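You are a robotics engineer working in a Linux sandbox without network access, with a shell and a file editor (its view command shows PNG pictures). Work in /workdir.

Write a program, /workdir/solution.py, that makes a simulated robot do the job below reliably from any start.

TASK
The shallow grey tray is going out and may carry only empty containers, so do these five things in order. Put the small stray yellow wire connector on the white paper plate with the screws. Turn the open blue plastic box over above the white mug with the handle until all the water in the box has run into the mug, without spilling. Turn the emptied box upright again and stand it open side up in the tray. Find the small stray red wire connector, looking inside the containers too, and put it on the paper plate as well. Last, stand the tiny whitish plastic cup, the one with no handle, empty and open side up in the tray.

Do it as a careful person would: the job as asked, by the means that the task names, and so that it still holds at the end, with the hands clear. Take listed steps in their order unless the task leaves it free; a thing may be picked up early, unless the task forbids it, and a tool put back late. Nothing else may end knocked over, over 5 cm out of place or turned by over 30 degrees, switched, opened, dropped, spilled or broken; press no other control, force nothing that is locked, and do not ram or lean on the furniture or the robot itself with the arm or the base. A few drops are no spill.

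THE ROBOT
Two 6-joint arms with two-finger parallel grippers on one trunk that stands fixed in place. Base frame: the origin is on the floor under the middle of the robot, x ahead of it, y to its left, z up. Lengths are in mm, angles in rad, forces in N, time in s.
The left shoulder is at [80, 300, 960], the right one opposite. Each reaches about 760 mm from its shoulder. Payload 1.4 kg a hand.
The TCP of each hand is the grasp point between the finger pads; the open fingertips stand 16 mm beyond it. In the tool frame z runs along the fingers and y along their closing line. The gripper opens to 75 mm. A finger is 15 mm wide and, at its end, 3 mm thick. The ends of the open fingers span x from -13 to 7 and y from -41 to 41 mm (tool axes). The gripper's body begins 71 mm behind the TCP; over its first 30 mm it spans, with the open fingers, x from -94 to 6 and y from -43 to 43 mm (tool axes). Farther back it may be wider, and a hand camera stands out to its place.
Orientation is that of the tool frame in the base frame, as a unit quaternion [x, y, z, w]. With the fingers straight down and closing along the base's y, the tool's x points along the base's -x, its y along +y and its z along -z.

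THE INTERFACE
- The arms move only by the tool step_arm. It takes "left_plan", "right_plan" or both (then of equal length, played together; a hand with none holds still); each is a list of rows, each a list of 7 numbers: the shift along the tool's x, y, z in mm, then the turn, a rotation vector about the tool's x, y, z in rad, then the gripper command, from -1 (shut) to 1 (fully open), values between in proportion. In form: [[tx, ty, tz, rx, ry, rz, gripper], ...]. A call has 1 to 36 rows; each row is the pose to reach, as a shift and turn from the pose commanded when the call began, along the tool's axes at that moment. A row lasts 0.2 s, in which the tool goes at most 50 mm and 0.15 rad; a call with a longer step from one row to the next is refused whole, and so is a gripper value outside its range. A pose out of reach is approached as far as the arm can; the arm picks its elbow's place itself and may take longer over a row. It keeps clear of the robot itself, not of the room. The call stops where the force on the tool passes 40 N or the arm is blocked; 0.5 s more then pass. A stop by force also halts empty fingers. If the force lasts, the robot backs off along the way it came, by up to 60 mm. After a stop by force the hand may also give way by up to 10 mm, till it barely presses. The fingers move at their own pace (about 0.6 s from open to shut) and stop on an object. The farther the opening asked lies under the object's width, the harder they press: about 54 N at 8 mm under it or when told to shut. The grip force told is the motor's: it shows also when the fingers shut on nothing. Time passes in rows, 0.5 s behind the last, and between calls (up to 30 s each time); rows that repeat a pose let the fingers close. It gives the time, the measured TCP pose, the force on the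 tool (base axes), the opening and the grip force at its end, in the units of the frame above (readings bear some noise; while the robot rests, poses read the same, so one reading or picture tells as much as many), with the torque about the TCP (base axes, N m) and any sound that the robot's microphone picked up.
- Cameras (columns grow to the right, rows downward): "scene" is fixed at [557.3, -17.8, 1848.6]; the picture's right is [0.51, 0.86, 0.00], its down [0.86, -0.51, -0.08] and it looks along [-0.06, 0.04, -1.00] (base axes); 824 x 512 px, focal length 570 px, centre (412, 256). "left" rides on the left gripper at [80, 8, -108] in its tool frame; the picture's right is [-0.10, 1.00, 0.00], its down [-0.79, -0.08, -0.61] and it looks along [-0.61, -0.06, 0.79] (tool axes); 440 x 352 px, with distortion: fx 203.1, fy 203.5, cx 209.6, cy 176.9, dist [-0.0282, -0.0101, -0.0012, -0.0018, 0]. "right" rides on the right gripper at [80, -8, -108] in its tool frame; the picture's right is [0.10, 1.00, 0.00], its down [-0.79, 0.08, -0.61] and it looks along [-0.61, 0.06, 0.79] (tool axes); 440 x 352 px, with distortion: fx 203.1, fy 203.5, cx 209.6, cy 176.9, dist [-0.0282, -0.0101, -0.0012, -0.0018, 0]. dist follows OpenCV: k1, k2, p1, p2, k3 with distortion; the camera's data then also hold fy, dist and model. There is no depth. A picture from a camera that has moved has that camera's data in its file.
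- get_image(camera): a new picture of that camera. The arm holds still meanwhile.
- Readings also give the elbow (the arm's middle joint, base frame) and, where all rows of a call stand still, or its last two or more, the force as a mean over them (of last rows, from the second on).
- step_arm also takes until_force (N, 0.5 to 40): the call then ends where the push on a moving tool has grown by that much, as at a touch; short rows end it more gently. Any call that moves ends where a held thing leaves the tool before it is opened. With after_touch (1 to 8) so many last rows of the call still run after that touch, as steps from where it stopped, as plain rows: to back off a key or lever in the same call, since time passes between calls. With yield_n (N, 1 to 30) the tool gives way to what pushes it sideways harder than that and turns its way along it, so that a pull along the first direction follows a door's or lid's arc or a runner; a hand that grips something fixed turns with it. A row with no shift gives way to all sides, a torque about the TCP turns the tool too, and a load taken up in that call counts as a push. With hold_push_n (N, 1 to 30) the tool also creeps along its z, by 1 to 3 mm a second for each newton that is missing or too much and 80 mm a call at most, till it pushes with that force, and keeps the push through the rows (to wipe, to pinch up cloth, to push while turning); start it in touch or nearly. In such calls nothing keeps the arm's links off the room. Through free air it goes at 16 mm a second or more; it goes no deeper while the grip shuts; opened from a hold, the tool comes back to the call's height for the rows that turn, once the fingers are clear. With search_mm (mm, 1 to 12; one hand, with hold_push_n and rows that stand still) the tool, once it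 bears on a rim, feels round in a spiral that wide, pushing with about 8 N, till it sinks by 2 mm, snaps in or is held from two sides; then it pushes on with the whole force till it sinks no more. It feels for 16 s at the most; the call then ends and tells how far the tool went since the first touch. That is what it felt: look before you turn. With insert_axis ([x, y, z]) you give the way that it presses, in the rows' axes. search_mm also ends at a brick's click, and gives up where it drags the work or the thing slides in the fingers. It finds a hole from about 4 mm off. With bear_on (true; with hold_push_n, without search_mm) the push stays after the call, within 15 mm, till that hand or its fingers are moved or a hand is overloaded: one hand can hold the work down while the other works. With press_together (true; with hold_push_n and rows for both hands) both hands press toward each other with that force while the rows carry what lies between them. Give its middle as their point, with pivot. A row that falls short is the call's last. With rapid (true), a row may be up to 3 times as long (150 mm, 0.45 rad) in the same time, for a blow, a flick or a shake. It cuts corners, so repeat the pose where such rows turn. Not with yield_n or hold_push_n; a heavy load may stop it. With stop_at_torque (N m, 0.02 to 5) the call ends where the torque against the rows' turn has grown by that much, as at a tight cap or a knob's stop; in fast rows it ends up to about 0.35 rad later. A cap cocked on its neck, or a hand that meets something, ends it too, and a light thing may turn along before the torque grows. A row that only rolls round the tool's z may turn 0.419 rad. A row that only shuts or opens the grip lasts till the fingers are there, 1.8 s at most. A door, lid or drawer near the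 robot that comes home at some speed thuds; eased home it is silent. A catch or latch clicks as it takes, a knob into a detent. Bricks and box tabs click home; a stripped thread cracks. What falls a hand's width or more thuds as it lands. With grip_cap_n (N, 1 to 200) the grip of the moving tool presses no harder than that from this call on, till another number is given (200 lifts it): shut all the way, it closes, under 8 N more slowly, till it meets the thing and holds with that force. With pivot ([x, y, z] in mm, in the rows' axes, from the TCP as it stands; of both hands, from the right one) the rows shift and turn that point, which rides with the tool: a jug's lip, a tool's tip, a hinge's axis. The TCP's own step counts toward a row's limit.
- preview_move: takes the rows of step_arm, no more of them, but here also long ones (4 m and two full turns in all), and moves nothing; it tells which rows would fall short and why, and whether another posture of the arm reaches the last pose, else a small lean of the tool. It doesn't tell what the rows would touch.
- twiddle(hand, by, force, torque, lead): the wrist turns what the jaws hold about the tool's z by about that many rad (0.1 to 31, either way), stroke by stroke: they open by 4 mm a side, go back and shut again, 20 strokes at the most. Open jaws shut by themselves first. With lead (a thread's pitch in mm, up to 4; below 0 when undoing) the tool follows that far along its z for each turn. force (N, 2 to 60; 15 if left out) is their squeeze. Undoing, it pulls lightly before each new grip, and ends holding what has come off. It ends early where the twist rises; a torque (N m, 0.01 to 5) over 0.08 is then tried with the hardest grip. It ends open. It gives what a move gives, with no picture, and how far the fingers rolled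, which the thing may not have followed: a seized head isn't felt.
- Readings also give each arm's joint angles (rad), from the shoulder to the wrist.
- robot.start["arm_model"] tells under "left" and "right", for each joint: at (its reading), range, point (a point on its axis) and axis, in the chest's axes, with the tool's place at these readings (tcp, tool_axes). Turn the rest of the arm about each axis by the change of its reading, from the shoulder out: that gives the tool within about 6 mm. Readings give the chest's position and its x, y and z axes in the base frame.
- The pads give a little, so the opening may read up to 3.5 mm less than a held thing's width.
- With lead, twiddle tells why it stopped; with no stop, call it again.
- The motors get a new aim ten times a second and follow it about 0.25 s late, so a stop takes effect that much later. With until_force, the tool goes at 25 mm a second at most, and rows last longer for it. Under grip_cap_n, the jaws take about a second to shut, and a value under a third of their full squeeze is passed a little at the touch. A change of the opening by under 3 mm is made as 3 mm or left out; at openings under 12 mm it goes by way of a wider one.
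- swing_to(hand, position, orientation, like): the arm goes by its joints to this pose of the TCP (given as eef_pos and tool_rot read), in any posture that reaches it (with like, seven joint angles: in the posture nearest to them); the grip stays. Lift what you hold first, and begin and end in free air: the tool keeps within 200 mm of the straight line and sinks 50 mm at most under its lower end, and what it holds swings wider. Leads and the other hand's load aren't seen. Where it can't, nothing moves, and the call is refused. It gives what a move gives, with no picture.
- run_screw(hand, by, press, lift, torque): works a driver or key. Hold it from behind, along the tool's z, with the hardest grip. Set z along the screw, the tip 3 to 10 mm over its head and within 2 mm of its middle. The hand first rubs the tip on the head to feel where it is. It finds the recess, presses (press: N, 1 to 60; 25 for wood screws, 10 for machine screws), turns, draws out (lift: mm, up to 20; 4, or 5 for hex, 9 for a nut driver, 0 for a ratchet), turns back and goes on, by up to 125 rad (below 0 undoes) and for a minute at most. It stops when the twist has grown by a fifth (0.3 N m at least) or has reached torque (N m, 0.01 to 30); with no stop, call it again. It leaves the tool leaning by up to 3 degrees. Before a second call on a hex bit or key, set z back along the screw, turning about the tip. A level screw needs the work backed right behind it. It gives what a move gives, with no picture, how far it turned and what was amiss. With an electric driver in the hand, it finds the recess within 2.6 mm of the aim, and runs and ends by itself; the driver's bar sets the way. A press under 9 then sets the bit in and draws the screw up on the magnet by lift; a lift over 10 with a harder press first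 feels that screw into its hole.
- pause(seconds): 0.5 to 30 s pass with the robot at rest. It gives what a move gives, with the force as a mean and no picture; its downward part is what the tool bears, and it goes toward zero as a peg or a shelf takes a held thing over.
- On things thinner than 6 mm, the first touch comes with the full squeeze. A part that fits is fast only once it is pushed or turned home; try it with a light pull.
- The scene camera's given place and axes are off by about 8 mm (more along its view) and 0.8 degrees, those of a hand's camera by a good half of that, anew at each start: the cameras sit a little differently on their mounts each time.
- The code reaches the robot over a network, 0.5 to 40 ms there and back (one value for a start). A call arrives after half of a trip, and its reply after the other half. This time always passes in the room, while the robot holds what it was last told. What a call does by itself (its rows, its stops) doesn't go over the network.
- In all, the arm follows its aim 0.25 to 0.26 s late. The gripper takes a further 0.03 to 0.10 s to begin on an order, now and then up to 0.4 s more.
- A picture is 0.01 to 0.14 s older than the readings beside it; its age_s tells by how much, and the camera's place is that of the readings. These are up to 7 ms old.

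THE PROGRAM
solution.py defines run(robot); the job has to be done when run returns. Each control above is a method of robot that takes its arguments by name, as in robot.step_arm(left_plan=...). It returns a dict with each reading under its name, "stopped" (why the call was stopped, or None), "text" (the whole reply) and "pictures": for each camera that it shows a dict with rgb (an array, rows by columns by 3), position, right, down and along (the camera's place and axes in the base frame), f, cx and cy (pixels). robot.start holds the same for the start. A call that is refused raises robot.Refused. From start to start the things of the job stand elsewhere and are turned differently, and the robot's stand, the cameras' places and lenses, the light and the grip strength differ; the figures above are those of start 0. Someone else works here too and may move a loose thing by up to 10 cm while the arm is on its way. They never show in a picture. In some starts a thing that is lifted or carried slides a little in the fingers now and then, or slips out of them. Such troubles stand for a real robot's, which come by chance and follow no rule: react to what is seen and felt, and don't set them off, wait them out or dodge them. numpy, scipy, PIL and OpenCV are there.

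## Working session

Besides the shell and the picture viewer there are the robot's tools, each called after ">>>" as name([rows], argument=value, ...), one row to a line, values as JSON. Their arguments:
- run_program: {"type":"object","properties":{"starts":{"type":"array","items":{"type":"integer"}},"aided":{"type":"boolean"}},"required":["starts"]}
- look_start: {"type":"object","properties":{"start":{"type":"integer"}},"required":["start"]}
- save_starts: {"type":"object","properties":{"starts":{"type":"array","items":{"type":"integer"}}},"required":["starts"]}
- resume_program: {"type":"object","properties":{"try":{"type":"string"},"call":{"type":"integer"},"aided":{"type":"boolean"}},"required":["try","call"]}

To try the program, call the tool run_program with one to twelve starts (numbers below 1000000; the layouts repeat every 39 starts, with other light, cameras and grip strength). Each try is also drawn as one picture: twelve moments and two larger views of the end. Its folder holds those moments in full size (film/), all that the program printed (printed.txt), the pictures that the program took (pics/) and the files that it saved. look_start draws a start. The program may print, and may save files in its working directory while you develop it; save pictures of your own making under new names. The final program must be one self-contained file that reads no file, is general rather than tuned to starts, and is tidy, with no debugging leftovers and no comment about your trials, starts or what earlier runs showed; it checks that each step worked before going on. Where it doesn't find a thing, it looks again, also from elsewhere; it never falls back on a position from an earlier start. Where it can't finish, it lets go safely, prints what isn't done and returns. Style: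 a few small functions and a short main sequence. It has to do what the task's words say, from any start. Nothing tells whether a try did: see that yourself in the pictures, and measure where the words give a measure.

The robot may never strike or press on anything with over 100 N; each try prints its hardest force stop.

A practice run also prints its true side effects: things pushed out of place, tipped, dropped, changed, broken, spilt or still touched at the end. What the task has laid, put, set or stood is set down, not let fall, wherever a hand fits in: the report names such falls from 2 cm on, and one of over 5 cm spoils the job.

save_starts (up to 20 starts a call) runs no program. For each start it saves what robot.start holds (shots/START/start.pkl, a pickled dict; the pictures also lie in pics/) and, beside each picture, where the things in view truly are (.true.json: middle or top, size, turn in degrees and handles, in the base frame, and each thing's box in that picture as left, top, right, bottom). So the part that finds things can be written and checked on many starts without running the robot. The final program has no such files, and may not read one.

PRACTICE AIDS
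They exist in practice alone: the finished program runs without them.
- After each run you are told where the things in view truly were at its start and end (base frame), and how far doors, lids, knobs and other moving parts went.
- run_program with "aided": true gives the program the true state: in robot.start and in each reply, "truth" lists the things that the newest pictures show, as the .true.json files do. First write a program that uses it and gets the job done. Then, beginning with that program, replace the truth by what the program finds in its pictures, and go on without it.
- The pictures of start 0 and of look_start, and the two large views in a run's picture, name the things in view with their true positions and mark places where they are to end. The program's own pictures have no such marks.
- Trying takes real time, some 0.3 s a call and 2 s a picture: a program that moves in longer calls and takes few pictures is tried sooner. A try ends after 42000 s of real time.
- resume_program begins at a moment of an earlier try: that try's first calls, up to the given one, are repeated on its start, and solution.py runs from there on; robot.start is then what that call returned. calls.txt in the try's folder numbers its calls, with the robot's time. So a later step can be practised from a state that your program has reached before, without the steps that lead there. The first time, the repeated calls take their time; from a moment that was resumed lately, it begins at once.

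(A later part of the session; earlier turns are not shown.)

```bash
cd /workdir; cat src/40_arm.py src/50_plan.py
```

```text
# ---------------------------------------------------------------- moving and looking

LAG = np.radians([0.15, 0.62, 0.25, 0.25, 0.23, 0.25])      # how far friction keeps each joint behind its aim
DOUBT = {'box': 0.006, 'cup': 0.015}                        # the loss of match that each mm of a slide has to make up for
SEARCHES = ((4, 30), (7.5, 40), (14, 55), (22, 55))          # ever wider searches for the hand, and the evidence each needs
PARKED = np.array([-1.05, 0.25, 1.3, 1.15, 1.57, 0])


def from_trunk(points):
    """The distance of points from the robot's own trunk and shoulders."""
    x, y, z = np.moveaxis(points, -1, 0)
    return np.minimum(np.maximum(x - 168, z - 865), np.hypot(x - 60, np.abs(y) - 300) - 70)


def clearance(points, things):
    """The least distance of clouds of points (..., n, 3) from the things, the bench and the robot's trunk."""
    least = np.minimum(points[..., 2] - BENCH, from_trunk(points))
    for name, pose in things.items():
        least = np.minimum(least, SHAPES[name].distance((points - pose[:3, 3]) @ pose[:3, :3]))
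    return least.min(-1)


def tilt(pose):
    return np.arccos(np.clip(pose[..., 2, 2], -1, 1))


class Arm:
    """One arm. Poses are true poses of its tool.

    `load` names what it holds with `grip`. `seat` is that thing's planned pose in the tool, `held` its measured one,
    and `source` its pose on the bench when it was taken.
    """

    def __init__(self, robot, side):
        self.robot, self.side = robot, side
        self.link = Linkage(robot.start, side)
        self.drift = Drift(self.link)
        self.lead, self.opening, self.mount = np.zeros(6), OPEN, None
        self.load = self.grip = self.seat = self.held = self.source = None
        self.note(robot.start)

    def note(self, reply):
        self.read = frame(reply[self.side + '_eef_pos'], Rotation.from_quat(reply[self.side + '_tool_rot']).as_matrix())
        self.q, self.width = self.link.inverse(self.read), reply[self.side + '_grip_width']

    @property
    def pose(self):
        return self.drift.pose(self.q)

    def slack(self, poses):
        """How far the joints are from their limits at these poses; negative where one cannot be reached."""
        return self.link.slack(self.drift.joints(poses, exact=False))

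    def solve(self, poses, point=(0, 0, 0)):
        """Joint readings for poses. Where a joint is at its limit the tool turns amiss, but this point of it keeps its place."""
        q, (low, high) = self.link.bounded(self.drift.joints(poses)), (self.link.low, self.link.high)
        for _ in range(4):
            trials = self.drift.pose(q[..., None, :] + 1e-4 * np.eye(7, 6))
            miss = gap(trials @ frame(point), poses[..., None, :, :] @ frame(point)) * [1, 1, 1, 50, 50, 50]
            slopes = (miss[..., 6:, :] - miss[..., :6, :]) * 1e4 * ((low < q) & (q < high))[..., None]
            step = np.linalg.solve(slopes @ np.swapaxes(slopes, -1, -2) + 300 * np.eye(6), slopes @ miss[..., 6, :, None])
            q = np.clip(q + np.clip(step[..., 0], -0.1, 0.1), low, high)
        return q

    def cloud(self):
        """Points of the hand and its load, in the tool frame."""
        points = hand_points(self.width)
        return np.r_[points, apply(self.held, SHAPES[self.load].skin(32, 5))] if self.load else points

    def headroom(self):
        return apply(self.pose, self.cloud())[:, 2].min() - BENCH

    def mask(self, view):
        """Marks the pixels that this arm covers in a picture from above."""
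        view.cover(apply(self.pose, self.cloud()), 5)
        joints, girth = self.link.forward(self.q, joints=True)[1], 42 * np.r_[np.eye(3), -np.eye(3)]
        for start, end in zip(joints[1:], joints[2:]):
            view.cover(np.r_[start + girth, end + girth], 3)

    def play(self, joints, **options):
        """Runs through joint readings, one to a row, leading each joint by its friction."""
        for first in range(0, len(joints), 36):
            origin, last, rows = inv(self.link.forward(self.q + self.lead)), self.q, []
            for q in joints[first:first + 36]:
                self.lead, last = np.clip(self.lead + 6 * (q - last), -LAG, LAG), q
                step = origin @ self.link.forward(q + self.lead)
                rows.append([*step[:3, 3], *rotvec(step[:3, :3]), 2 * self.opening / OPEN - 1])
            reply = self.robot.step_arm(**{self.side + '_plan': np.array(rows).tolist()}, **options)
            self.note(reply)
            if self.load and self.width < self.grip.widths[0]:
                lost, self.load = self.load, None
                raise Failed(f'the {lost} slipped out of the fingers')
            short = gap(self.read, self.link.forward(last))
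            if reply['stopped'] or norm(short[:3]) > 30 or norm(short[3:]) > 0.17:
                raise Failed(f"the {self.side} arm did not arrive ({reply['stopped'] or 'it fell short'})")

    def sweep(self, joints, pace=1.0):
        """Follows a line of joint readings, easing in and out."""
        joints = np.r_[[self.q], joints]
        poses = self.link.forward(joints)
        steps = gap(poses[:-1], poses[1:])
        run = np.r_[0, np.cumsum(np.maximum(norm(steps[:, :3]) / 36, norm(steps[:, 3:]) / 0.11) / pace + 1e-6)]
        count = int(run[-1]) + 4
        speed = np.minimum(np.minimum(np.arange(count) + 0.5, count - 0.5 - np.arange(count)), 3)
        at = np.r_[np.cumsum(speed) / speed.sum(), 1] * run[-1]
        self.play(np.array([np.interp(at, run, column) for column in joints.T]).T)

    def slide(self, goal, corrections=3):
        """Goes straight to a pose and corrects what friction leaves."""
        self.sweep(self.solve(between(self.pose, goal, np.linspace(0.1, 1, 10))), 0.4)
        for _ in range(corrections):
            if norm(gap(self.pose, goal)[:3]) > 1.5:
                self.play(self.solve(np.array([goal] * 2)))

    def way(self, last, rise):
        """Joint readings from here to last, with the shoulder raised by an angle on the way and the load kept upright."""
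        share = np.linspace(0, 1, 41)[:, None]
        along, hump = ramp(share, 0.6 * rise, 1 - 0.6 * rise), rise * ramp(np.abs(share - 0.5), 0.5, 0.25)
        joints = self.q + along * (last - self.q)
        if self.load:
            poses = self.drift.pose(joints)
            up = (poses @ self.held)[:, :3, 2]
            joints = self.solve(nudged(poses, np.c_[0 * up, np.cross(up, up[0] + along * (up[-1] - up[0]))]))
        return self.link.bounded(joints + hump * [0, -1, 0, 1, 0, 0])

    def route(self, goal, things):
        """The lowest way to goal that is clear, and over which the box cannot spill."""
        last, cloud, best = self.solve(goal), self.cloud(), (np.inf, None)
        for rise in (0, 0.08, 0.16, 0.25, 0.35):
            joints = self.way(last, rise)
            poses = self.drift.pose(joints)
            tilts = tilt(poses @ self.held) if self.load == 'box' else np.zeros(1)
            if np.abs(np.diff(joints, axis=0)).max() > 0.3 or tilts.max() > max(tilts[0], tilts[-1]) + 0.2:
                continue
            room, from_ends = clearance(apply(poses, cloud), things), norm(poses[:, None, :3, 3] - poses[[0, -1], :3, 3])
            wanted = np.minimum(room[[0, -1]] + 0.2 * from_ends, 35).min(1)
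            lack = np.max((wanted - room) / np.maximum(wanted, 8))
            if lack < 0.15:
                return joints
            best = min(best, (lack, joints), key=lambda entry: entry[0])
        if best[0] > 0.5:
            raise Failed(f'there is no clear way for the {self.side} hand')
        return best[1]

    def go(self, goal, things):
        self.sweep(self.route(goal, things), 0.45 if self.load == 'box' else 0.8 if self.load else 1)

    def rise(self, height):
        self.slide(shifted(self.pose, height * UP), corrections=0)

    def fingers(self, opening, force=200):
        self.opening = opening
        self.play(np.array([self.q] * 3), grip_cap_n=force)

    def picture(self):
        """A picture from this hand's camera, posed in the tool frame."""
        view = View(self.robot.get_image(camera=self.side)['pictures'][self.side])
        view.pose = inv(self.read) @ view.pose if self.mount is None else self.mount
        return view

    def seated(self, held):
        """The nearest pose of the load that the pads allow: slid along them and turned about the closing line."""
        return nudged(self.seat, gap(self.seat, held) * [1, 0, 1, 0, 1, 0])

    def gauge(self, view, bench):
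        """Measures from a picture, posed in the tool frame, how a container has slid in the fingers."""
        view = view.only(tints(view.rgb, bench.white)['blue']) if self.load == 'box' else view
        around = {name: inv(self.pose) @ pose for name, pose in bench.things.items()}
        last, fits = self.seated(self.held), []
        for turn in (None, 0, -0.1, 0.1):
            held = last
            if turn is not None:
                held = refine(view, self.load, frame(turn=about('y', turn)) @ last, around, [6, 0, 6, 0, 0.05, 0], WIDE)[0]
            held, match = refine(view, self.load, held, around, [1.5, 0.8, 1.5, 0.012, 0.025, 0.012])
            slide = gap(last, held)
            fits.append(((match or 0) - DOUBT[self.load] * np.hypot(norm(slide[:3]), 60 * norm(slide[3:])), held))
        match, held = max(fits, key=lambda fit: fit[0])
        self.held = held if match > 0.15 else self.held

    def locate(self, view, q, bench):
        """Learns where the hand truly was when it took a picture at these joint readings, and poses the picture there."""
        tool = self.drift.pose(q)
        known = self.drift.likeness(q).max(initial=0) > 0.3
        view.pose = tool @ self.mount
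        cover_hand(view, tool, self.width)
        if self.load:
            view.cover(apply(tool @ self.held, SHAPES[self.load].skin()), 6)
        for doubt, needed in SEARCHES[0 if known else 1 if len(self.drift.q) else 2:]:
            view.pose = tool @ self.mount
            if track(view, bench.ground, bench.things, tool[:3, 3], doubt) > needed:
                self.drift.learn(q, view.pose @ inv(self.mount))
                break
        view.pose = self.drift.pose(q) @ self.mount
        return view

    def look(self, bench):
        view = self.picture()
        if self.load in DOUBT:
            self.gauge(view, bench)
        return self.locate(view, self.q, bench)

    def look_out(self, swing, bench):
        """Looks from high above the bench, with the arm swung inward by an angle."""
        self.go(self.drift.pose(np.r_[swing, PARKED[1:]]), bench.things)
        return self.look(bench)


def prepare(robot):
    """Moves the arms out of the scene camera's way, takes in the bench and calibrates both hands."""
    arms, firsts = [Arm(robot, side) for side in ('left', 'right')], []
    for arm in arms:
        q, views = arm.q, []
        for share in (0, 0.5, 1):
            if share:
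                arm.sweep(q + np.array([[share - 0.25], [share]]) * (PARKED - q))
            views.append(arm.picture())
        arm.mount = find_mount(views, arm.width)
        firsts.append((views[0], q))
    bench = Bench(robot)
    for arm, first in zip(arms, firsts):
        arm.locate(*first, bench)
    return bench, arms


# ---------------------------------------------------------------- choosing grips, places and the pour

DOWN = np.diag([-1.0, 1.0, -1.0])
HOVER = 65.0                        # the hand comes straight down from this far above a grip, and goes up as far
ALL_ROUND = range(0, 360, 15)

# A grip brings the tool point `pad` to one of the thing's `points`. Of the turns, leans and rolls (degrees) the lean
# `ideal` is liked best. The fingers come `opening` wide, press with `force`, and must stop within `widths`.
Grip = namedtuple('Grip', 'points pad turns leans rolls ideal opening force widths')
STANDING = Grip([(0, 0, 15), (0, 0, 18)], (-1, 0, 7), ALL_ROUND, range(-36, 1, 4), (0,), -20, 25, 15, (6, 22))
TIGHT = {'leans': range(-54, 25, 6), 'rolls': (-24, -12, 0, 12, 24)}        # more to choose from, for a thing in a tight place
BY_THE_TIP = STANDING._replace(points=[(0, 0, 20), (3, 0, 20), (-3, 0, 20), (0, 3, 20), (0, -3, 20)], pad=(-1, 0, 11),
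                               opening=18, **TIGHT)
LYING = Grip([(-2, 0, z) for z in (6, 7.5, 9)], (0, 0, 12), (0, -15, 15, 180, 165, 195), range(-45, 46, 5), (-8, 0, 8),
             -10, 26, 15, (6, 24))
LENGTHWISE = LYING._replace(points=[(0, 0, z) for z in (6, 7.5, 9)], turns=(90, 80, 100, 270, 260, 280),
                            opening=38, widths=(6, 30))
LAID = frame((0, 0, 14), DOWN @ about('y', -0.55)) @ frame((0, 0, -12))      # the hold in which those two grips let go
RIM = Grip([(0, 0, 31)], (-6, 0, -1), ALL_ROUND, range(-36, 9, 6), (-11, 0, 11), -15, 69, 5, (42, 60))
ACROSS = Grip([(x, 0, 45) for x in (0, -15, 15)], (-4, 0, 0), (0, 180), range(-50, 51, 10), (0,), -20, OPEN, 200, (50, 62))
END_WALL = Grip([(x, 0, 56) for x in (-46, 46)], (2, 0, 5), (90, 270), range(-45, 16, 10), (0,), -25, 28, 200, (0.8, 14))
GRIPS = {'box': [ACROSS], 'cup': [RIM, RIM._replace(**TIGHT)], **dict.fromkeys(CONNECTORS, [STANDING, BY_THE_TIP])}


def combinations(*lists):
    return [column.ravel() for column in np.meshgrid(*lists, indexing='ij')]


def strain(slack, least=0.01):
    """The cost of working near a joint's limit."""
    return np.where(slack < least, np.inf, 4 * ramp(slack, 0.18, 0) ** 2)


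def crowding(room, least, enough):
    """The cost of working near other things."""
    return np.where(room < least, np.inf, 3 * ramp(room, enough, least) ** 2)


def reach_cost(arm, name, tools, opening, things):
    """The cost of coming straight down to these tool poses, opened round a thing, and of going up again."""
    cost = strain(np.min([arm.slack(shifted(tools, rise * UP)) for rise in (0, HOVER / 2, HOVER)], 0))
    fit, points = np.isfinite(cost), hand_points(opening)
    tips, body = points[:, 2] > -22, points[:, 2] < -69
    for part, near, least, enough in ((tips, things, 1, 6), (~tips & ~body, without(things, name), 4, 16), (body, things, 6, 20)):
        room = [clearance(apply(shifted(tools[fit], rise * UP), points[part]), near) for rise in (0, 12, 30, HOVER)]
        cost[fit] += crowding(np.min(room, 0), least, enough)
    cost[fit] += crowding(clearance(apply(shifted(tools[fit], HOVER * UP), points), things), 7, 20)
    read = arm.link.forward(arm.drift.joints(tools[fit], exact=False))  # the robot's own guard goes by readings and an open hand
    cost[fit] += crowding(from_trunk(apply(read, hand_points(OPEN))).min(-1), 2, 12)
    return cost


def holds(arm, name, grip, things):
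    """Tool poses, in the thing's own frame, by which this arm can take it, after their costs; the best come first."""
    point, turn, lean, roll = combinations(range(len(grip.points)), grip.turns, grip.leans, grip.rolls)
    turned = about('z', np.radians(turn)) @ DOWN @ about('x', np.radians(roll)) @ about('y', np.radians(lean))
    tools = frame(np.array(grip.points)[point], turned) @ frame(-np.array(grip.pad))
    cost = ((lean - grip.ideal) / 35) ** 2 + (roll / 15) ** 2 + 0.35 * (point > 0) + 0.2 * RNG.random(len(point))
    cost += reach_cost(arm, name, things[name] @ tools, grip.opening, things)
    return [(cost[i], tools[i]) for i in np.argsort(cost) if np.isfinite(cost[i])]


def spots(name, bench):
    """Where a thing may stand on the plate or in the tray, with the cost of each place."""
    things = without(bench.things, name)
    base = things[GOALS[name]]
    x, y, turn = combinations(np.arange(-70, 71, 10), np.arange(-70, 71, 10), np.radians(ALL_ROUND))
    poses = base @ frame(np.c_[x, y, np.full(len(x), SHAPES[GOALS[name]].floor)], about('z', turn))
    if name in CONNECTORS:
        screws = apply(base, bench.screws)
        cost = crowding(norm(poses[:, None, :2, 3] - screws[:, :2]).min(1, initial=99), 10, 24)
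        cost += crowding(78 - np.hypot(x, y), 8, 20)
        for other in set(CONNECTORS) & set(things):
            cost += crowding(norm(poses[:, :2, 3] - things[other][:2, 3]), 25, 45)
    else:
        ring = apply(poses, SHAPES[name].ring(SHAPES[name].height, count=32)[0])
        cost = crowding(-SHAPES['tray'].beside(apply(inv(base), ring)).max(1), 8, 18)
        ring[..., 2] = BENCH + 50
        cost += crowding(clearance(ring, without(things, 'tray')), 8, 25)
        if name == 'box':
            end = apply(base, np.array([[55 * -np.sign(base[1, 0]), 0, 50]]))       # the end that stays free for the cup
            cost += crowding(SHAPES['box'].beside(apply(inv(poses), end))[:, 0], 25, 85)
    return poses[np.isfinite(cost)], cost[np.isfinite(cost)]


def handier_spots(arm, bench):
    """Free places on the bench top, near the box, where it would point more toward this arm; with their costs."""
    box, others = bench.things['box'], without(bench.things, 'box')
    share, aside, turn = combinations(np.arange(0, 0.6, 0.08), range(-45, 46, 15), np.radians(ALL_ROUND))
    inward = gap(box, others['tray'])[:3] * [1, 1, 0]
    places = box[:3, 3] + np.outer(share, inward) + np.outer(aside, unit(np.cross(UP, inward)))
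    poses, out = frame(places, about('z', turn)), (places - arm.link.base)[:, :2]
    cost = np.maximum(norm(out) - 440, 0) / 40 + 3 * np.sum(unit(out) * poses[:, :2, 1], 1) ** 2 + (aside / 45) ** 2 + 2 * share
    cost += crowding(clearance(apply(poses, SHAPES['box'].ring(38)[0]), others), 15, 38)
    foot = bench.ground.project(apply(poses, SHAPES['box'].ring(0)[0]))
    fit = np.isfinite(cost) & (sample(bench.top.astype(np.float32), foot).mean(1) > 0.85)
    return poses[fit], cost[fit]


def best_spot(arm, name, grip, hold, places, things):
    """The cheapest of the places for a thing in this hold: its cost and its pose."""
    poses, cost = places
    if grip in (LYING, LENGTHWISE):
        poses = poses @ LAID @ inv(hold)
    order = np.argsort(cost + strain(arm.slack(poses @ hold)) + strain(arm.slack(shifted(poses @ hold, HOVER * UP))))[:80]
    cost = cost[order] + reach_cost(arm, name, poses[order] @ hold, grip.opening, without(things, name))
    return (cost.min(), poses[order[cost.argmin()]]) if len(order) else (np.inf, None)


def spout(way):
    """The corner of the box's rim that is lowest when it tilts this way."""
    return np.stack([46 * np.sign(np.cos(way)), 27 * np.sign(np.sin(way)), 70 + 0 * way], -1)


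def pour_path(mug, pour, share):
    """Poses of the box at shares of a pour, with its spout over the mug.

    A pour is: the way of the tilt in the box's own frame, its first and last heading, and the last tilt.
    """
    way, first, last, angle = pour.T
    course, angle = first + np.multiply.outer(share, last - first), np.multiply.outer(share, angle)
    turn = about('z', course) @ about('y', angle) @ about('z', -way)
    height = np.interp(np.degrees(angle), (0, 30, 40, 50, 60, 80, 100), (90, 78, 59, 45, 37, 25, 20))
    lip = mug[:3, 3] - 10 * about('z', course)[..., 0] + np.multiply.outer(SHAPES['mug'].height + height, UP)
    return frame(lip - np.einsum('...ij,...j', turn, spout(way)), turn)


def best_pour(arm, hold, things, reserve):
    """The cheapest way to empty the box in this hold with this reserve (rad) in the joints: its cost and the pour."""
    ways = np.radians([quarter + side * off for quarter in (0, 180) for side in (-1, 1) for off in (25, 40, 55, 70)])
    way, last, angle = combinations(ways, np.radians(np.arange(0, 360, 10)), np.radians([105, 115, 125]))
    cost = ((np.abs(np.sin(way)) - 0.6) / 0.3) ** 2 + ((np.radians(125) - angle) / 0.2) ** 2
    fit = np.argsort(cost + strain(arm.slack(pour_path(things['mug'], np.c_[way, last, last, angle], 1) @ hold), reserve))[:80]
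    pick, swing = combinations(fit, np.radians([0, -20, 20, -45, 45]))
    pours = np.c_[way[pick], last[pick] + swing, last[pick], angle[pick]]
    boxes = pour_path(things['mug'], pours, np.linspace(0, 1, 11))
    cost = cost[pick] + swing ** 2 + strain(arm.slack(boxes @ hold).min(0), reserve)
    fit, others = np.argsort(cost)[:30], without(things, 'box')
    cost = cost[fit] + crowding(clearance(apply(boxes[:, fit] @ hold, hand_points(57)), others).min(0), 10, 30)
    cost += crowding(clearance(apply(boxes[:, fit], SHAPES['box'].skin()), without(others, 'mug')).min(0), 5, 18)
    return cost.min(), pours[fit[cost.argmin()]]


Plan = namedtuple('Plan', 'cost arm grip hold')


def best_plan(arm, name, grip, places, things, pouring=False):
    """The hold that best serves the whole of a thing's trip to one of the places."""
    best = Plan(np.inf, arm, grip, None)
    for cost, hold in holds(arm, name, grip, things):
        if cost < best.cost and pouring:
            cost += best_pour(arm, hold, things, 0.04)[0]
        if cost < best.cost:
            cost += best_spot(arm, name, grip, hold, places, things)[0]
        if cost < best.cost:
            best = Plan(cost, arm, grip, hold)
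    return best
```

```bash
cd /workdir; cat src/60_steps.py; cat dev/harness.py dev/hooks.py; cat dev/dry.py dev/dry2.py
```

```text
# ---------------------------------------------------------------- the steps

def pick(plan, name, bench):
    """Takes a thing by the planned hold and lifts it."""
    arm, grip, hold = plan[1:]
    if hold is None:
        raise Failed(f'there is no way to take the {name}')
    if not len(arm.drift.q):                                        # no picture has shown yet where this hand truly is
        arm.look_out(0.4, bench)
    arm.grip, arm.opening = grip, grip.opening
    arm.go(shifted(bench.things[name] @ hold, HOVER * UP), bench.things)
    bench.watch(arm)
    for height in (min(SHAPES[name].height - hold[2, 3] + 22, 45), 0):
        bench.check(arm.look(bench), name)
        arm.slide(shifted(bench.things[name] @ hold, height * UP))
    if norm(gap(arm.pose, bench.things[name] @ hold)[:3]) > 7:
        raise Failed(f'the hand did not get down to the {name}')
    arm.fingers(0, grip.force)
    if not grip.widths[0] < arm.width < grip.widths[1]:
        raise Failed(f'the fingers missed the {name}')
    arm.load, arm.source, arm.seat = name, bench.things.pop(name), inv(hold)
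    arm.held = arm.seated(inv(arm.pose) @ arm.source)
    bench.view.cover(apply(arm.source, SHAPES[name].skin()), 2)
    arm.rise(HOVER)
    arm.look(bench)


def set_down(arm, spot, bench, base=None):
    """Carries the load to a spot, on the container named base if any, and lets it go there."""
    name = arm.load
    arm.go(shifted(spot @ inv(arm.held), HOVER * UP), bench.things)
    bench.watch(arm)
    for height, corrections in ((14, 1), (1, 0)):
        view = arm.look(bench)
        if base:
            on_base = inv(bench.things[base]) @ spot
            bench.check(view, base, again=not corrections)
            spot = bench.things[base] @ on_base
        arm.slide(shifted(spot @ inv(arm.held), height * UP), corrections)
    bench.things[name], arm.load = spot, None
    arm.fingers(arm.grip.opening)
    arm.rise(HOVER)


def put(arm, places, bench, base=None):
    cost, spot = best_spot(arm, arm.load, arm.grip, inv(arm.held), places, bench.things)
    if not np.isfinite(cost):
        raise Failed(f'there is no free place for the {arm.load}')
    set_down(arm, spot, bench, base)


def pour(arm, bench):
    """Turns the box over above the mug, lets it drain, and turns it upright again."""
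    cost, how = best_pour(arm, inv(arm.held), bench.things, 0)
    if not np.isfinite(cost):
        raise Failed('there is no way to turn the box over above the mug')
    lip = spout(how[0])

    def boxes(start, end):
        return pour_path(bench.things['mug'], how, np.linspace(start, end, 19))

    def joints(start, end):
        return arm.solve(boxes(start, end) @ inv(arm.held), (arm.held @ frame(lip))[:3, 3])

    arm.go(boxes(0, 0)[0] @ inv(arm.held), bench.things)
    bench.watch(arm)
    try:
        for share in np.arange(6) / 6:
            view = arm.look(bench)
            if share < 0.3:                                         # no water runs yet
                bench.check(view, 'mug')
                miss = gap(arm.drift.pose(joints(share, 1)) @ arm.held @ frame(lip), boxes(share, 1) @ frame(lip))
                if norm(miss[:, :3]).max() > 4 or norm(miss[:, 3:]).max() > 0.12:
                    raise Failed('the rest of the pour is out of reach')
            arm.sweep(joints(share, share + 1 / 6), 0.25)
        arm.play(np.array([arm.q] * 20))
        if tilt(arm.pose @ arm.held) < np.radians(97):
            raise Failed('the box did not turn over far enough')
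        bench.pours += 1
    finally:
        if arm.load:
            arm.sweep(joints(tilt(arm.pose @ arm.held) / how[3], 0), 0.7)
    arm.look(bench)


def withdraw(arm, bench):
    """Clears the view from above: an empty hand parks, a loaded one draws back and up."""
    if not arm.load and not arm.opening:
        arm.fingers(arm.grip.opening)
    if arm.headroom() < 45:
        arm.rise(HOVER - arm.headroom())
    if arm.load:
        out = (arm.pose[:3, 3] - arm.link.base) * [1, 1, 0]
        arm.go(shifted(arm.pose, unit(out) * max(340 - norm(out), -200) + (140 - arm.headroom()) * UP), bench.things)
    elif np.abs(arm.q - PARKED).max() > 0.1:
        arm.go(arm.drift.pose(PARKED), bench.things)


def scout(arms, name, bench):
    """Looks with the hands' cameras, from several places, for a thing that does not show from above."""
    for arm in arms:
        for swing in (0, 0.35, 0.7):
            found = bench.find(arm.look_out(swing, bench), name)
            if found:
                break
        withdraw(arm, bench)
        if found:
            return
    raise Failed(f'the {name} is nowhere to be seen')


def wet(bench):
    """Whether the box has to be poured out: it has not been yet, or water still shows in it after one pour."""
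    return bench.pours == 0 or (bench.pours == 1 and 'box' in set(bench.things) - bench.unseen and bench.box_blueness() < 0.3)


def unfinished(bench):
    """The things that the last survey did not show where they belong, in the order of the job."""
    return [name for name, goal in GOALS.items()
            if not {name, goal} <= set(bench.things) - bench.unseen or goal not in holders(bench.things[name], bench.things)
            or bench.due[name] > 0 or (name == 'box' and wet(bench))]


def choose(arms, name, bench, pouring):
    """The plan for a thing's trip. The arm that is nearer to it all takes it, unless the other does much better."""
    stops = np.array([bench.things[name][:3, 3], bench.things[GOALS[name]][:3, 3]])
    arms = sorted(arms, key=lambda arm: norm(stops - arm.link.base).sum())
    places = spots(name, bench)
    for grip in [LYING, LENGTHWISE] if name in bench.lying else GRIPS[name]:
        near, far = (best_plan(arm, name, grip, places, bench.things, pouring) for arm in arms)
        plan = far if far.cost + 3 < near.cost else near
        if plan.cost < 9:
            break
    return plan


def move(arms, name, bench):
    """Brings a thing to where it belongs; the box is poured out on its way."""
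    pouring = name == 'box' and wet(bench)
    arm = next((arm for arm in arms if arm.load), None)
    bench.due[name] -= 1
    for needed in {name, GOALS[name], 'mug' if pouring else name} & bench.unseen:
        if arm:
            raise Failed(f'the {needed} is out of sight')
        scout(arms, needed, bench)
    if arm is None:
        plan = choose(arms, name, bench, pouring)
        if pouring and plan.cost > 9 + 20 * bench.turns:
            return turn_box(plan.arm, bench)
        pick(plan, name, bench)
        arm = plan.arm
    if pouring:
        pour(arm, bench)
    put(arm, spots(name, bench), bench, GOALS[name])
    bench.due[name] = 0


def turn_box(arm, bench):
    """Sets the box, which cannot be taken for pouring as it stands, where it can."""
    places = handier_spots(arm, bench)
    plans = [best_plan(arm, 'box', grip, places, bench.things) for grip in (ACROSS, END_WALL)]
    pick(min(plans, key=lambda plan: plan.cost), 'box', bench)
    put(arm, places, bench)
    bench.turns += 1


def put_back(arms, bench):
    """Returns what the hands hold to where it stood, and parks them."""
    for arm in arms:
        withdraw(arm, bench)
        if arm.load:
            set_down(arm, arm.source, bench)
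            withdraw(arm, bench)


def run(robot):
    try:
        bench, arms = prepare(robot)
    except (Failed, robot.Refused) as trouble:
        print(f'Nothing is done: {trouble}.')
        return
    todo, setbacks = list(GOALS), 0
    for attempts_left in range(20, -1, -1):
        try:
            if setbacks > 1 or not attempts_left:
                put_back(arms, bench)
            for arm in arms:
                withdraw(arm, bench)
            bench.survey(arms)
            todo = [arm.load for arm in arms if arm.load] + unfinished(bench)
            if todo and attempts_left:
                move(arms, todo[0], bench)
            setbacks = 0
        except (Failed, robot.Refused) as trouble:
            print(f'Setback: {trouble}.')
            setbacks += 1
        if not todo:
            print('The job is done.')
            return
    print('Not done: ' + '; '.join(f'the {name} to the {GOALS[name]}' for name in todo) + '.')
import pickle,time,traceback,functools,re
import numpy as np
import sol
from truth import true_things
np.set_printoptions(precision=1,suppress=True,linewidth=200)
LOG=[]; STATE={}
class Tap:
    def __init__(s,robot): s._r=robot; s.start=robot.start; s.Refused=robot.Refused; LOG.append(('start',{},robot.start))
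    def __getattr__(s,k):
        f=getattr(s._r,k)
        def call(**kw):
            r=f(**kw); LOG.append((k,kw,r)); STATE['n']=STATE.get('n',0)+1
            if 'time' in r: STATE['t']=r['time']
            if 'truth' in r: STATE['truth']=r['truth']
            odd=[l for l in r['text'].split('\n') if not re.match(r'(time|left|right|chest|taken)[_ :]?',l) or 'reach' in l]
            if odd or r.get('stopped'): say('  !',r.get('stopped'),odd,show=odd!=['heard: thud'])
            return r
        return call
TXT=[]
def say(*a,show=False):
    line=' '.join(map(str,('%d %.0f'%(STATE.get('n',0),STATE.get('t',0)),*a))); TXT.append(line)
    if show: print(line)
def mark(kind,**kw): LOG.append(('mark',kind,kw))
def wrap(owner,name,after):
    f=getattr(owner,name)
    @functools.wraps(f)
    def g(*a,**k):
        r=f(*a,**k); after(r,*a,**k); return r
    setattr(owner,name,g)
def install():
    import hooks; hooks.install(sol,wrap,say,mark,STATE,LOG)
def run(robot,main=None):
    t0=time.time(); LOG.clear(); STATE.clear(); TXT.clear(); sol.print=lambda *a: say(*a,show=True)
    if not getattr(sol,'_hooked',0): install(); sol._hooked=1
    if hasattr(sol,'quiet'): sol.print=sol.quiet
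    try: (main or sol.run)(Tap(robot))
    except StopIteration: pass
    except Exception: traceback.print_exc(limit=-4)
    say('real %.0f'%(time.time()-t0),show=True); open('trace.txt','w').write('\n'.join(TXT)+'\n'); pickle.dump(LOG,open('log.pkl','wb'))
import numpy as np,copy
def install(S,wrap,say,mark,STATE,LOG):
    def r1(a,n=0): return '('+' '.join('%.*f'%(n,x) for x in a)+')'
    wrap(S,'track',lambda r,*a,**k: STATE.update(ev=r))
    wrap(S,'refine',lambda r,*a,**k: STATE.update(match=r[1]))
    wrap(S,'fit_connector',lambda r,*a,**k: STATE.update(match=r[1],lies=r[2]))
    wrap(S,'search',lambda r,*a,**k: STATE.update(score=r[0]))
    wrap(S,'find_spot',lambda r,*a,**k: STATE.update(score=r[0],match=None))
    f2=lambda m: '-' if m is None else '%.2f'%m
    old=S.Arm.locate
    def locate(arm,view,q,bench):
        T=arm.drift.pose(q); r=old(arm,view,q,bench); e=S.gap(T,arm.drift.pose(q)); ev=STATE['ev']
        say(' look',arm.side[0],round(ev),r1(e[:3],1),'%.1f'%np.degrees(S.norm(e[3:])),'w',arm.width)
        mark('look',side=arm.side,tool=arm.drift.pose(q),cam=view.pose.copy(),things=dict(bench.things),load=arm.load,held=arm.held,width=arm.width,q=q,ev=ev,n=STATE.get('n'),truth=STATE.get('truth'),white=bench.white,mount=arm.mount,lying=set(bench.lying),de=e)
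        return r
    S.Arm.locate=locate
    oldg=S.Arm.gauge
    def gauge(arm,view,th):
        h=arm.held; r=oldg(arm,view,th)
        if arm.load in S.LOOKS:
            e=S.gap(h,arm.held); say('  gauge',f2(STATE['match']),r1(e[:3],1),r1(np.degrees(e[3:]),1),'tilt %.0f'%np.degrees(S.tilt(arm.pose@arm.held)))
            mark('gauge',side=arm.side,tool=arm.pose,cam=arm.pose@arm.mount,things=dict(STATE['bench'].things),load=arm.load,held=arm.held,before=h,width=arm.width,n=STATE.get('n'),mount=arm.mount,match=STATE['match'])
        return r
    S.Arm.gauge=gauge
    old2=S.Bench.check
    def check(b,view,name,**k):
        p=b.things[name]; STATE['lies']=False
        try: return old2(b,view,name,**k)
        finally:
            e=S.gap(p,b.things[name]); say('  check',name,f2(STATE['match']),r1(e[:2],1),'%.1f'%np.degrees(e[5]),'LIES'*STATE['lies']); mark('check',name=name,match=STATE['match'],e=e,n=STATE.get('n'))
    S.Bench.check=check
    oldf=S.Bench.find
    def find(b,view,name):
        p=b.things.get(name); STATE['match']=None; r=oldf(b,view,name); d=0 if p is None or not r else S.norm(S.gap(p,b.things[name])[:2])
        STATE.setdefault('finds',[]).append('%s %.2f/%s%s%s'%(name[:3],STATE['score'],f2(STATE['match']),'' if r else ' UNSEEN',' MOVED %.0f'%d if d>3 else '')); mark('find',name=name,ok=r,score=STATE['score'],match=STATE['match'],d=d,n=STATE.get('n')); return r
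    S.Bench.find=find
    wrap(S.Bench,'sameness',lambda r,b,view,name: STATE['same'].append(name[:3]+' '+f2(r)))
    oldw=S.Bench.watch
    def watch(b,arm):
        STATE['same']=[]
        try: return oldw(b,arm)
        finally: say(' watch',', '.join(sorted(STATE['same']))); mark('watch',n=STATE.get('n'),side=arm.side,q=arm.q,tool=arm.pose,load=arm.load,held=arm.held,width=arm.width,things=dict(b.things),cam=b.ground.pose)
    S.Bench.watch=watch
    olds=S.Bench.survey
    def survey(b,*a):
        STATE['bench']=b; STATE['finds']=[]; olds(b,*a); say('SURVEY',', '.join(STATE['finds']),'blue %.2f'%b.box_blueness() if 'box' in b.things else '')
        mark('survey',things=dict(b.things),n=STATE.get('n'),cam=b.view.pose,white=b.white,truth=STATE.get('truth'),screws=b.screws)
    S.Bench.survey=survey
    wrap(S.Arm,'slide',lambda r,arm,goal,*a,**k: say(' slide',r1(S.gap(goal,arm.pose)[:3],1),'F',r1(LOG[-1][2][arm.side+'_ft_force'])))
    wrap(S.Arm,'fingers',lambda r,arm,*a,**k: say(' fingers',a,arm.width,LOG[-1][2][arm.side+'_gripper_force']))
    oldp=S.pick
    def pick(plan,name,bench):
        h=plan.hold; say('PICK',name,plan.arm.side,'%.1f'%plan.cost,None if h is None else r1(np.degrees([np.arctan2(-h[0,1],h[1,1]),np.arcsin(h[2,0]),np.arcsin(h[2,1])])),'open',plan.grip.opening); return oldp(plan,name,bench)
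    S.pick=pick
    import os
    mode=open('/workdir/dev/MODE').read().split() if os.path.exists('/workdir/dev/MODE') else []
    if 'drop' in mode:
        oldsw=S.Arm.sweep; done=set(); rng=np.random.default_rng()
        def sweep(arm,joints,pace=1.0):
            b=STATE.get('bench')
            if arm.load in mode and arm.load not in done and len(joints)==41 and (arm.load!='box' or b.pours):
                done.add(arm.load); k=int(rng.integers(1,34)); oldsw(arm,joints[:k],pace); say('DROP',arm.load,r1((arm.pose@arm.held)[:3,3]),show=True)
                load,arm.load=arm.load,None; arm.fingers(min(75,arm.width+14)); arm.load=load; arm.fingers(0,arm.grip.force)
            return oldsw(arm,joints,pace)
        S.Arm.sweep=sweep
    if 'lift' in mode:
        oldr=S.Arm.rise; done=set(); rng=np.random.default_rng()
        def rise(arm,height):
            if arm.load in mode and arm.load not in done:
                done.add(arm.load); h=rng.uniform(22,38); oldr(arm,h); say('DROP',arm.load,'%.0f'%h,show=True)
                load,arm.load=arm.load,None; arm.fingers(min(75,arm.width+14)); oldr(arm,height-h); arm.load=load; arm.fingers(0,arm.grip.force)
            return oldr(arm,height)
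        S.Arm.rise=rise
    if 'short' in mode:
        oldm=S.move
        def move(arms,name,bench):
            if name!='yellow': raise StopIteration
            return oldm(arms,name,bench)
        S.move=move
    if 'quiet' in mode:
        seen=set()
        def quiet(m): say(m,show=m not in seen); seen.add(m)
        S.quiet=quiet
"""kinematic dry run of the whole job on true poses"""
from plan_t import *
import sol as S, sys
OUT=[]
def play(arm,joints,**k):
    b=CUR['b']; T=arm.link.forward(joints); 
    CUR['rows']+=len(joints)
    st=S.gap(np.r_[[arm.link.forward(arm.q)],T][:-1],T); assert S.norm(st[:,:3]).max()<48 and S.norm(st[:,3:]).max()<0.145,'step'
    arm.q=joints[-1].copy(); arm.read=T[-1]
    arm.width=arm.opening if arm.opening else np.mean(arm.grip.widths)
S.Arm.play=play
S.Arm.look=lambda arm,b: None
S.Bench.check=lambda *a,**k: None
S.Bench.watch=S.Bench.survey=lambda *a: None
S.Bench.box_blueness=lambda b: 1
oldroute=S.Arm.route
def route(arm,goal,th):
    j=oldroute(arm,goal,th); way=arm.drift.pose(j); room=S.clearance(S.apply(way,arm.cloud()),th)
    far=(S.norm(way[:,:3,3]-way[0,:3,3])>40)&(S.norm(way[:,:3,3]-way[-1,:3,3])>40)
    m=room[far].min(initial=99)
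    if m<20 or room.min()<10: CUR['line']+=' <room %.0f/%.0f ends %.0f %.0f>'%(m,room.min(),room[0],room[-1])
    return j
S.Arm.route=route
oldpick=S.pick
def pick(plan,name,b):
    CUR['line']+=' | %s%s %s %.1f'%(name[0],'W' if plan.grip is S.END_WALL else '',plan.arm.side[0].upper(),plan.cost)
    if plan.hold is not None: CUR['line']+=' l%.0f s%.2f'%(np.degrees(np.arcsin(plan.hold[2,0])),plan.arm.slack(b.things[name]@plan.hold))
    return oldpick(plan,name,b)
S.pick=pick
oldpour=S.pour
def pour(arm,b):
    c,how=S.best_pour(arm,S.inv(arm.held),b.things,0); T=S.pour_path(b.things['mug'],how,np.linspace(0,1,21))@S.inv(arm.held); q=arm.drift.joints(T)
    CUR['line']+=' P %.1f s%.2f e%.0f j5 %.0f t%.0f'%(c,arm.slack(T).min(),np.degrees(q[:,2].min()),np.degrees(np.abs(q[:,4]-np.pi/2).max()),np.degrees(how[3]))
    return oldpour(arm,b)
S.pour=pour
CUR={}
def one(n,change=None):
    s,t=load(n); b=pickle.load(open(f'/tmp/B{n}.pkl','rb')); b0,L,Rr=get(n); b.things=b0.things; b.screws=b0.screws; b.unseen=set(); b.lying=set(); b.pours=b.turns=0; b.due=dict.fromkeys(S.GOALS,5); b.view=b.ground
    for a in (L,Rr): a.q=S.PARKED.copy()
    CUR.update(b=b,line='%2d'%n,rows=0); t0=time.time()
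    if change: change(b)
    S.prepare=lambda robot:(b,[L,Rr])
    def pr(m):
        if 'done.' not in m: CUR['line']+=' !'+m[9:45]
    S.print=pr
    class Rob: Refused=KeyError
    S.run(Rob); print(CUR['line'][:420],'%.0fs'%(time.time()-t0),flush=True)
if __name__=='__main__':
    for n in map(int,sys.argv[1:]) if len(sys.argv)>1 else range(39): one(n)
from dry import *
def mover(seed,which):
    rg=np.random.default_rng(seed)
    def change(b):
        th=b.things; group={'cup':['cup','red'],'mug':['mug','handle'],'plate':['plate']}.get(which,[which])
        for _ in range(200):
            d=rg.uniform(30,100); a=rg.uniform(0,7); sh=np.array([d*np.cos(a),d*np.sin(a),0])
            new={g:shifted(th[g],sh) for g in group}; ok=True
            for g in group:
                P=apply(new[g],SHAPES[g].skin(40,3))
                for o in without(th,*group):
                    if SHAPES[o].distance(apply(inv(th[o]),P),hollow=False).min()<15: ok=False
                P[:,2]=BENCH
                if sample(b.top.astype(np.float32),b.ground.project(P)).mean()<0.97 or P[:,0].min()<270: ok=False
            if ok: th.update(new); CUR['line']+=' %s(%.0f,%.0f)'%(which,*new[which][:2,3]); return
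    return change
if __name__=='__main__':
    for k in range(int(sys.argv[1]),int(sys.argv[2])):
        one(k%39,mover(k,['yellow','box','cup','mug','tray','plate','can'][k%7]))
```

```bash
cd /workdir; cp -r src src_v5pre; cd dev; (python3 dry.py > /tmp/dry_before.txt 2>&1; tail -40 /tmp/dry_before.txt | cut -c1-230)
```

```text
 0 | y R 1.3 l-36 s0.45 | b L 2.6 l-50 s0.90 P 1.3 s0.13 e55 j5 67 t115 | r R 2.1 l-28 s0.17 | c R 0.7 l6 s0.21 6s
 1 | y R 1.2 l-36 s0.66 | bW L 1.7 l-25 s0.27 | b L 3.6 l-50 s0.85 P 2.3 s0.07 e48 j5 69 t115 | r R 2.5 l-28 s0.39 | c R 0.5 l6 s0.21 7s
 2 | y R 2.5 l-36 s0.31 | bW L 1.9 l-25 s0.33 | b L 2.8 l-50 s0.99 P 1.7 s0.12 e62 j5 72 t115 | r R 4.7 l-36 s0.69 | c R 0.5 l-30 s0.62 5s
 3 | y R 0.6 l-36 s0.73 | b L 1.8 l-50 s0.62 P 0.9 s0.15 e63 j5 71 t115 | r R 1.5 l-24 s0.58 | c R 0.4 l0 s0.33 6s
 4 | y R 0.4 l-24 s0.38 | b L 1.8 l-50 s0.41 P 0.8 s0.18 e79 j5 69 t115 | r R 1.4 l-32 s0.37 | c R 1.3 l0 s0.43 6s
 5 | y R 1.7 l-36 s0.43 | b L 1.9 l-50 s0.64 P 0.9 s0.21 e69 j5 67 t115 | r R 3.3 l-36 s0.68 | c R 1.2 l0 s0.34 5s
 6 | y R 2.0 l-36 s0.44 | b L 1.9 l-50 s0.56 P 0.9 s0.19 e62 j5 68 t115 | r R 3.1 l-36 s0.48 | c R 1.2 l0 s0.34 5s
 7 | y R 0.6 l-36 s0.71 | b L 4.3 l-40 s0.75 P 3.2 s0.18 e61 j5 64 t105 | r R 1.7 l-24 s0.52 | c R 0.4 l0 s0.33 7s
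 8 | y R 1.4 l-36 s0.29 | b L 3.1 l-50 s0.93 P 1.9 s0.11 e64 j5 73 t115 | r R 2.0 l-28 s0.59 | c R 0.7 l6 s0.21 6s
 9 | y R 1.9 l-36 s0.28 | b L 1.7 l-50 s0.88 P 0.8 s0.19 e62 j5 68 t115 | r R 2.5 l-32 s0.71 | c R 1.2 l0 s0.34 5s
10 | y R 0.6 l-36 s0.72 | b L 1.8 l-50 s0.61 P 0.8 s0.20 e64 j5 68 t115 | r R 1.8 l-24 s0.52 | c R 0.4 l0 s0.33 6s
11 | y R 2.5 l-36 s0.43 | b L 3.5 l-50 s0.91 P 2.5 s0.08 e62 j5 75 t115 | r R 4.9 l-36 s0.72 | c R 0.5 l-30 s0.69 5s
12 | y R 0.6 l-36 s0.73 | b L 1.9 l-50 s0.65 P 0.8 s0.16 e62 j5 70 t115 | r R 1.9 l-28 s0.57 | c R 0.4 l6 s0.39 7s
13 | y R 0.4 l-24 s0.72 | b L 2.4 l-50 s0.21 P 1.1 s0.14 e57 j5 67 t115 | r R 1.1 l-32 s0.37 | c R 1.2 l0 s0.43 6s
14 | y R 0.6 l-36 s0.42 | b L 7.2 l-50 s0.57 P 4.7 s0.06 e46 j5 72 t115 | r R 1.9 l-28 s0.57 | c R 0.4 l0 s0.33 7s
15 | y R 1.1 l-36 s0.45 | b L 3.5 l-50 s1.00 P 2.5 s0.08 e67 j5 75 t115 | r R 2.0 l-28 s0.59 | c R 0.5 l6 s0.21 7s
16 | y R 0.4 l-24 s0.72 | b L 3.9 l-50 s0.44 P 1.2 s0.17 e65 j5 70 t115 | r R 1.5 l-32 s0.41 | c R 1.2 l0 s0.43 7s
17 | y R 1.2 l-36 s0.71 | b L 3.4 l-50 s0.53 P 2.4 s0.09 e66 j5 74 t115 | r R 2.2 l-28 s0.68 | c R 0.6 l6 s0.21 6s
18 | y R 0.6 l-36 s0.74 | b L 1.8 l-50 s0.86 P 0.9 s0.15 e58 j5 70 t115 | r R 1.7 l-24 s0.52 | c R 0.4 l6 s0.39 6s
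19 | y R 0.5 l-32 s0.90 | b L 2.8 l-50 s0.57 P 0.9 s0.20 e65 j5 68 t115 | r R 1.4 l-24 s0.53 | c R 0.6 l6 s0.15 7s
20 | y R 1.5 l-36 s0.28 | b L 1.9 l-50 s0.91 P 0.9 s0.19 e69 j5 68 t115 | r R 2.4 l-32 s0.71 | c R 1.3 l0 s0.34 6s
21 | y R 0.4 l-28 s0.60 | b L 2.9 l-50 s0.57 P 0.8 s0.16 e72 j5 70 t115 | r R 0.8 l-20 s0.38 | c R 1.2 l0 s0.43 8s
22 | y R 0.6 l-36 s0.38 | b L 1.9 l-50 s0.59 P 0.8 s0.17 e65 j5 70 t115 | r R 2.2 l-24 s0.58 | c R 0.5 l6 s0.39 6s
23 | y R 0.6 l-36 s0.38 | b L 1.8 l-50 s0.58 P 0.9 s0.19 e74 j5 66 t115 | r R 2.1 l-28 s0.47 | c R 0.4 l6 s0.39 7s
24 | y R 1.9 l-36 s0.43 | b L 3.4 l-50 s0.43 P 1.2 s0.13 e56 j5 66 t115 | r R 3.1 l-36 s0.68 | c R 1.2 l0 s0.34 6s
25 | y R 0.4 l-24 s0.47 | b L 3.8 l-50 s0.60 P 1.3 s0.16 e72 j5 66 t115 | r R 1.2 l-32 s0.37 | c R 1.3 l0 s0.43 7s
26 | y R 0.6 l-36 s0.56 | b L 4.1 l-50 s0.52 P 1.3 s0.16 e70 j5 66 t115 | r R 1.4 l-24 s0.52 | c R 0.4 l6 s0.39 7s
27 | y R 2.5 l-36 s0.44 | bW L 4.8 l-45 s0.29 | b L 3.0 l-50 s0.93 P 1.9 s0.11 e65 j5 73 t115 | r R 4.9 l-36 s0.69 | c R 0.4 l-30 s0.68 4s
28 | y R 0.4 l-24 s0.47 | b L 1.8 l-50 s0.79 P 0.8 s0.17 e61 j5 69 t115 | r R 1.3 l-32 s0.37 | c R 1.3 l0 s0.43 6s
29 | y R 0.6 l-36 s0.56 | b L 2.0 l-50 s0.54 P 1.0 s0.17 e72 j5 66 t115 | r R 2.2 l-24 s0.58 | c R 0.5 l0 s0.33 7s
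30 | y R 0.5 l-28 s0.40 | b L 4.3 l-50 s0.17 P 1.7 s0.12 e74 j5 72 t115 | r R 1.8 l-20 s0.54 | c R 0.6 l6 s0.15 7s
31 | y R 0.6 l-36 s0.72 | b L 2.0 l-50 s0.53 P 0.9 s0.17 e68 j5 66 t115 | r R 1.8 l-24 s0.58 | c R 0.5 l6 s0.39 8s
32 | y R 0.6 l-36 s0.72 | b L 2.1 l-50 s0.84 P 1.1 s0.13 e62 j5 72 t115 | r R 2.0 l-24 s0.58 | c R 0.4 l0 s0.33 8s
33 | y R 2.6 l-36 s0.40 | b L 3.0 l-50 s0.28 P 2.0 s0.11 e53 j5 73 t115 | r R 5.5 l-36 s0.72 | c R 0.4 l-30 s0.69 5s
34 | y R 0.4 l-24 s0.63 | b L 3.7 l30 s0.33 P 1.6 s0.11 e53 j5 59 t115 !there is no clear way for the left h P 1.6 s0.11 e53 j5 59 t115 !there is no clear way for the left h | b L 3.6 l-40 s0.18 P 3.2 s0.19 e63 j5 69 t105 | r R 1.
35 | y R 1.2 l-36 s0.45 | b L 4.9 l-40 s0.56 P 3.6 s0.18 e61 j5 67 t105 | r R 2.3 l-28 s0.39 | c R 0.6 l6 s0.21 7s
36 | y R 0.6 l-36 s0.73 | b L 2.0 l-50 s0.64 P 0.8 s0.19 e64 j5 69 t115 | r R 1.8 l-24 s0.52 | c R 0.4 l0 s0.33 7s
37 | y R 0.6 l-36 s0.26 | bW L 1.1 l-35 s0.81 | b L 1.9 l-50 s0.78 P 0.9 s0.15 e58 j5 70 t115 | r R 1.8 l-24 s0.52 | c R 0.5 l6 s0.39 8s
38 | y R 1.8 l-36 s0.28 | b L 1.9 l-50 s0.85 P 0.9 s0.21 e73 j5 67 t115 | r R 2.7 l-32 s0.71 | c R 1.3 l0 s0.34 6s
```

```bash
cd /workdir; for d in runs/*; do s=${d##*start}; l=$((s%39)); if [ $l = 34 ]; then echo $d; cat $d/printed.txt | head -8; grep -h "PICK" $d/trace.txt 2>/dev/null; fi; done; cat dev/plan_t.py | head -30
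```

```text
runs/011_start112
117 234 The job is done.
117 234 real 1447
12 11 PICK yellow right 0.4 (-15 -24 0) open 25
35 57 PICK box left 2.7 (180 -40 0) open 75.0
75 150 PICK red right 1.8 (105 -32 0) open 25
96 193 PICK cup right 1.2 (90 0 -11) open 69
runs/022_start2101
26 46 DROP yellow (481 -62 845)
28 50 Setback: the yellow slipped out of the fingers.
34 65 Setback: the yellow is not where it was.
141 349 Not done: the yellow to the plate; the box to the tray; the red to the plate; the cup to the tray.
141 349 real 776
12 11 PICK yellow right 0.4 (135 -28 0) open 25
31 57 PICK yellow right 3.9 (-45 0 0) open 25
36 72 PICK yellow right 4.0 (-45 0 0) open 25
47 95 PICK yellow right 3.9 (-45 0 0) open 25
55 115 PICK yellow right 4.0 (-45 -4 0) open 25
60 130 PICK yellow right 4.0 (-45 0 0) open 25
65 145 PICK yellow right 3.9 (-45 0 0) open 25
76 167 PICK yellow right 3.9 (-45 -4 0) open 25
81 182 PICK yellow right 3.8 (-45 0 0) open 25
86 196 PICK yellow right 3.9 (-45 -4 0) open 25
91 210 PICK yellow right 3.9 (-45 0 0) open 25
96 224 PICK yellow right 3.9 (-45 0 0) open 25
101 238 PICK yellow right 3.9 (-45 -4 0) open 25
106 252 PICK yellow right 3.9 (-45 -4 0) open 25
111 266 PICK yellow right 3.9 (-45 -4 0) open 25
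116 280 PICK yellow right 3.9 (-45 0 0) open 25
121 293 PICK yellow right 3.9 (-45 0 0) open 25
126 307 PICK yellow right 4.0 (-45 0 0) open 25
131 321 PICK yellow right 3.8 (-45 -4 0) open 25
136 335 PICK yellow right 3.9 (-45 0 0) open 25
runs/026_start2218
24 41 DROP yellow 11
27 47 Setback: the yellow slipped out of the fingers.
101 210 DROP red 31
104 216 Setback: the red slipped out of the fingers.
142 287 DROP cup 21
145 295 Setback: the cup slipped out of the fingers.
172 347 The job is done.
172 347 real 1376
12 11 PICK yellow right 0.5 (120 -32 0) open 25
30 55 PICK yellow right 0.5 (60 -32 0) open 25
53 99 PICK box left 2.7 (180 -40 0) open 75.0
93 191 PICK red right 1.3 (90 -28 0) open 25
107 224 PICK red right 1.8 (90 -20 0) open 25
131 267 PICK cup right 2.2 (90 0 -11) open 69
148 304 PICK cup right 2.1 (90 0 -11) open 69
from truth import *; from common import *
import pickle,time,sol,os,sys
np.set_printoptions(precision=1,suppress=True,linewidth=200)
class R:
    def __init__(s,st): s.start=st
    def get_image(s,camera): return s.start
def desc(h):
    return 'turn %4.0f lean %3.0f roll %3.0f'%(np.degrees(np.arctan2(-h[0,1],h[1,1])),np.degrees(np.arcsin(h[2,0])),np.degrees(np.arcsin(h[2,1])))
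def get(n):
    s,t=load(n); th=true_things(t); f=f'/tmp/bench{n}.pkl'
    if not os.path.exists(f):
        b=Bench(R(s)); pickle.dump(apply(inv(th['plate'])@b.things['plate']@frame(inv(b.things['plate'])[:3,:3]@(th['plate'][:3,3]-b.things['plate'][:3,3])),b.screws),open(f,'wb'))
    b=Bench.__new__(Bench); b.things=th; b.lying=set(); b.screws=pickle.load(open(f,'rb')); return b,Arm(R(s),'left'),Arm(R(s),'right')
if __name__=='__main__':
  for n in map(int,sys.argv[1:]) if len(sys.argv)>1 else range(39):
    b,L,Rr=get(n); t0=time.time(); line=f'{n:2d}'
    for name,arm in(('yellow',Rr),('box',L),('red',Rr),('cup',Rr)):
        c,g,h=best_hold(arm,name,b,name=='box')
        if h is None: line+=f' | {name} NONE({len(holds(arm,name,b))})'; b.things.pop(name); continue
        c2,p=best_spot(arm,name,g,h,spots(name,b),b.things); line+=f' | {name[0]}{"W" if g is END_WALL else ""} {c:.1f}({c2:.1f}) {desc(h)[15:18]}'
        if name=='box': c3,po=best_pour(arm,h,b.things); line+=f' pour {c3:.1f} {np.degrees(po).round().astype(int).tolist()}'
        b.things[name]=p
    print(line,'%.0fs'%(time.time()-t0))
```

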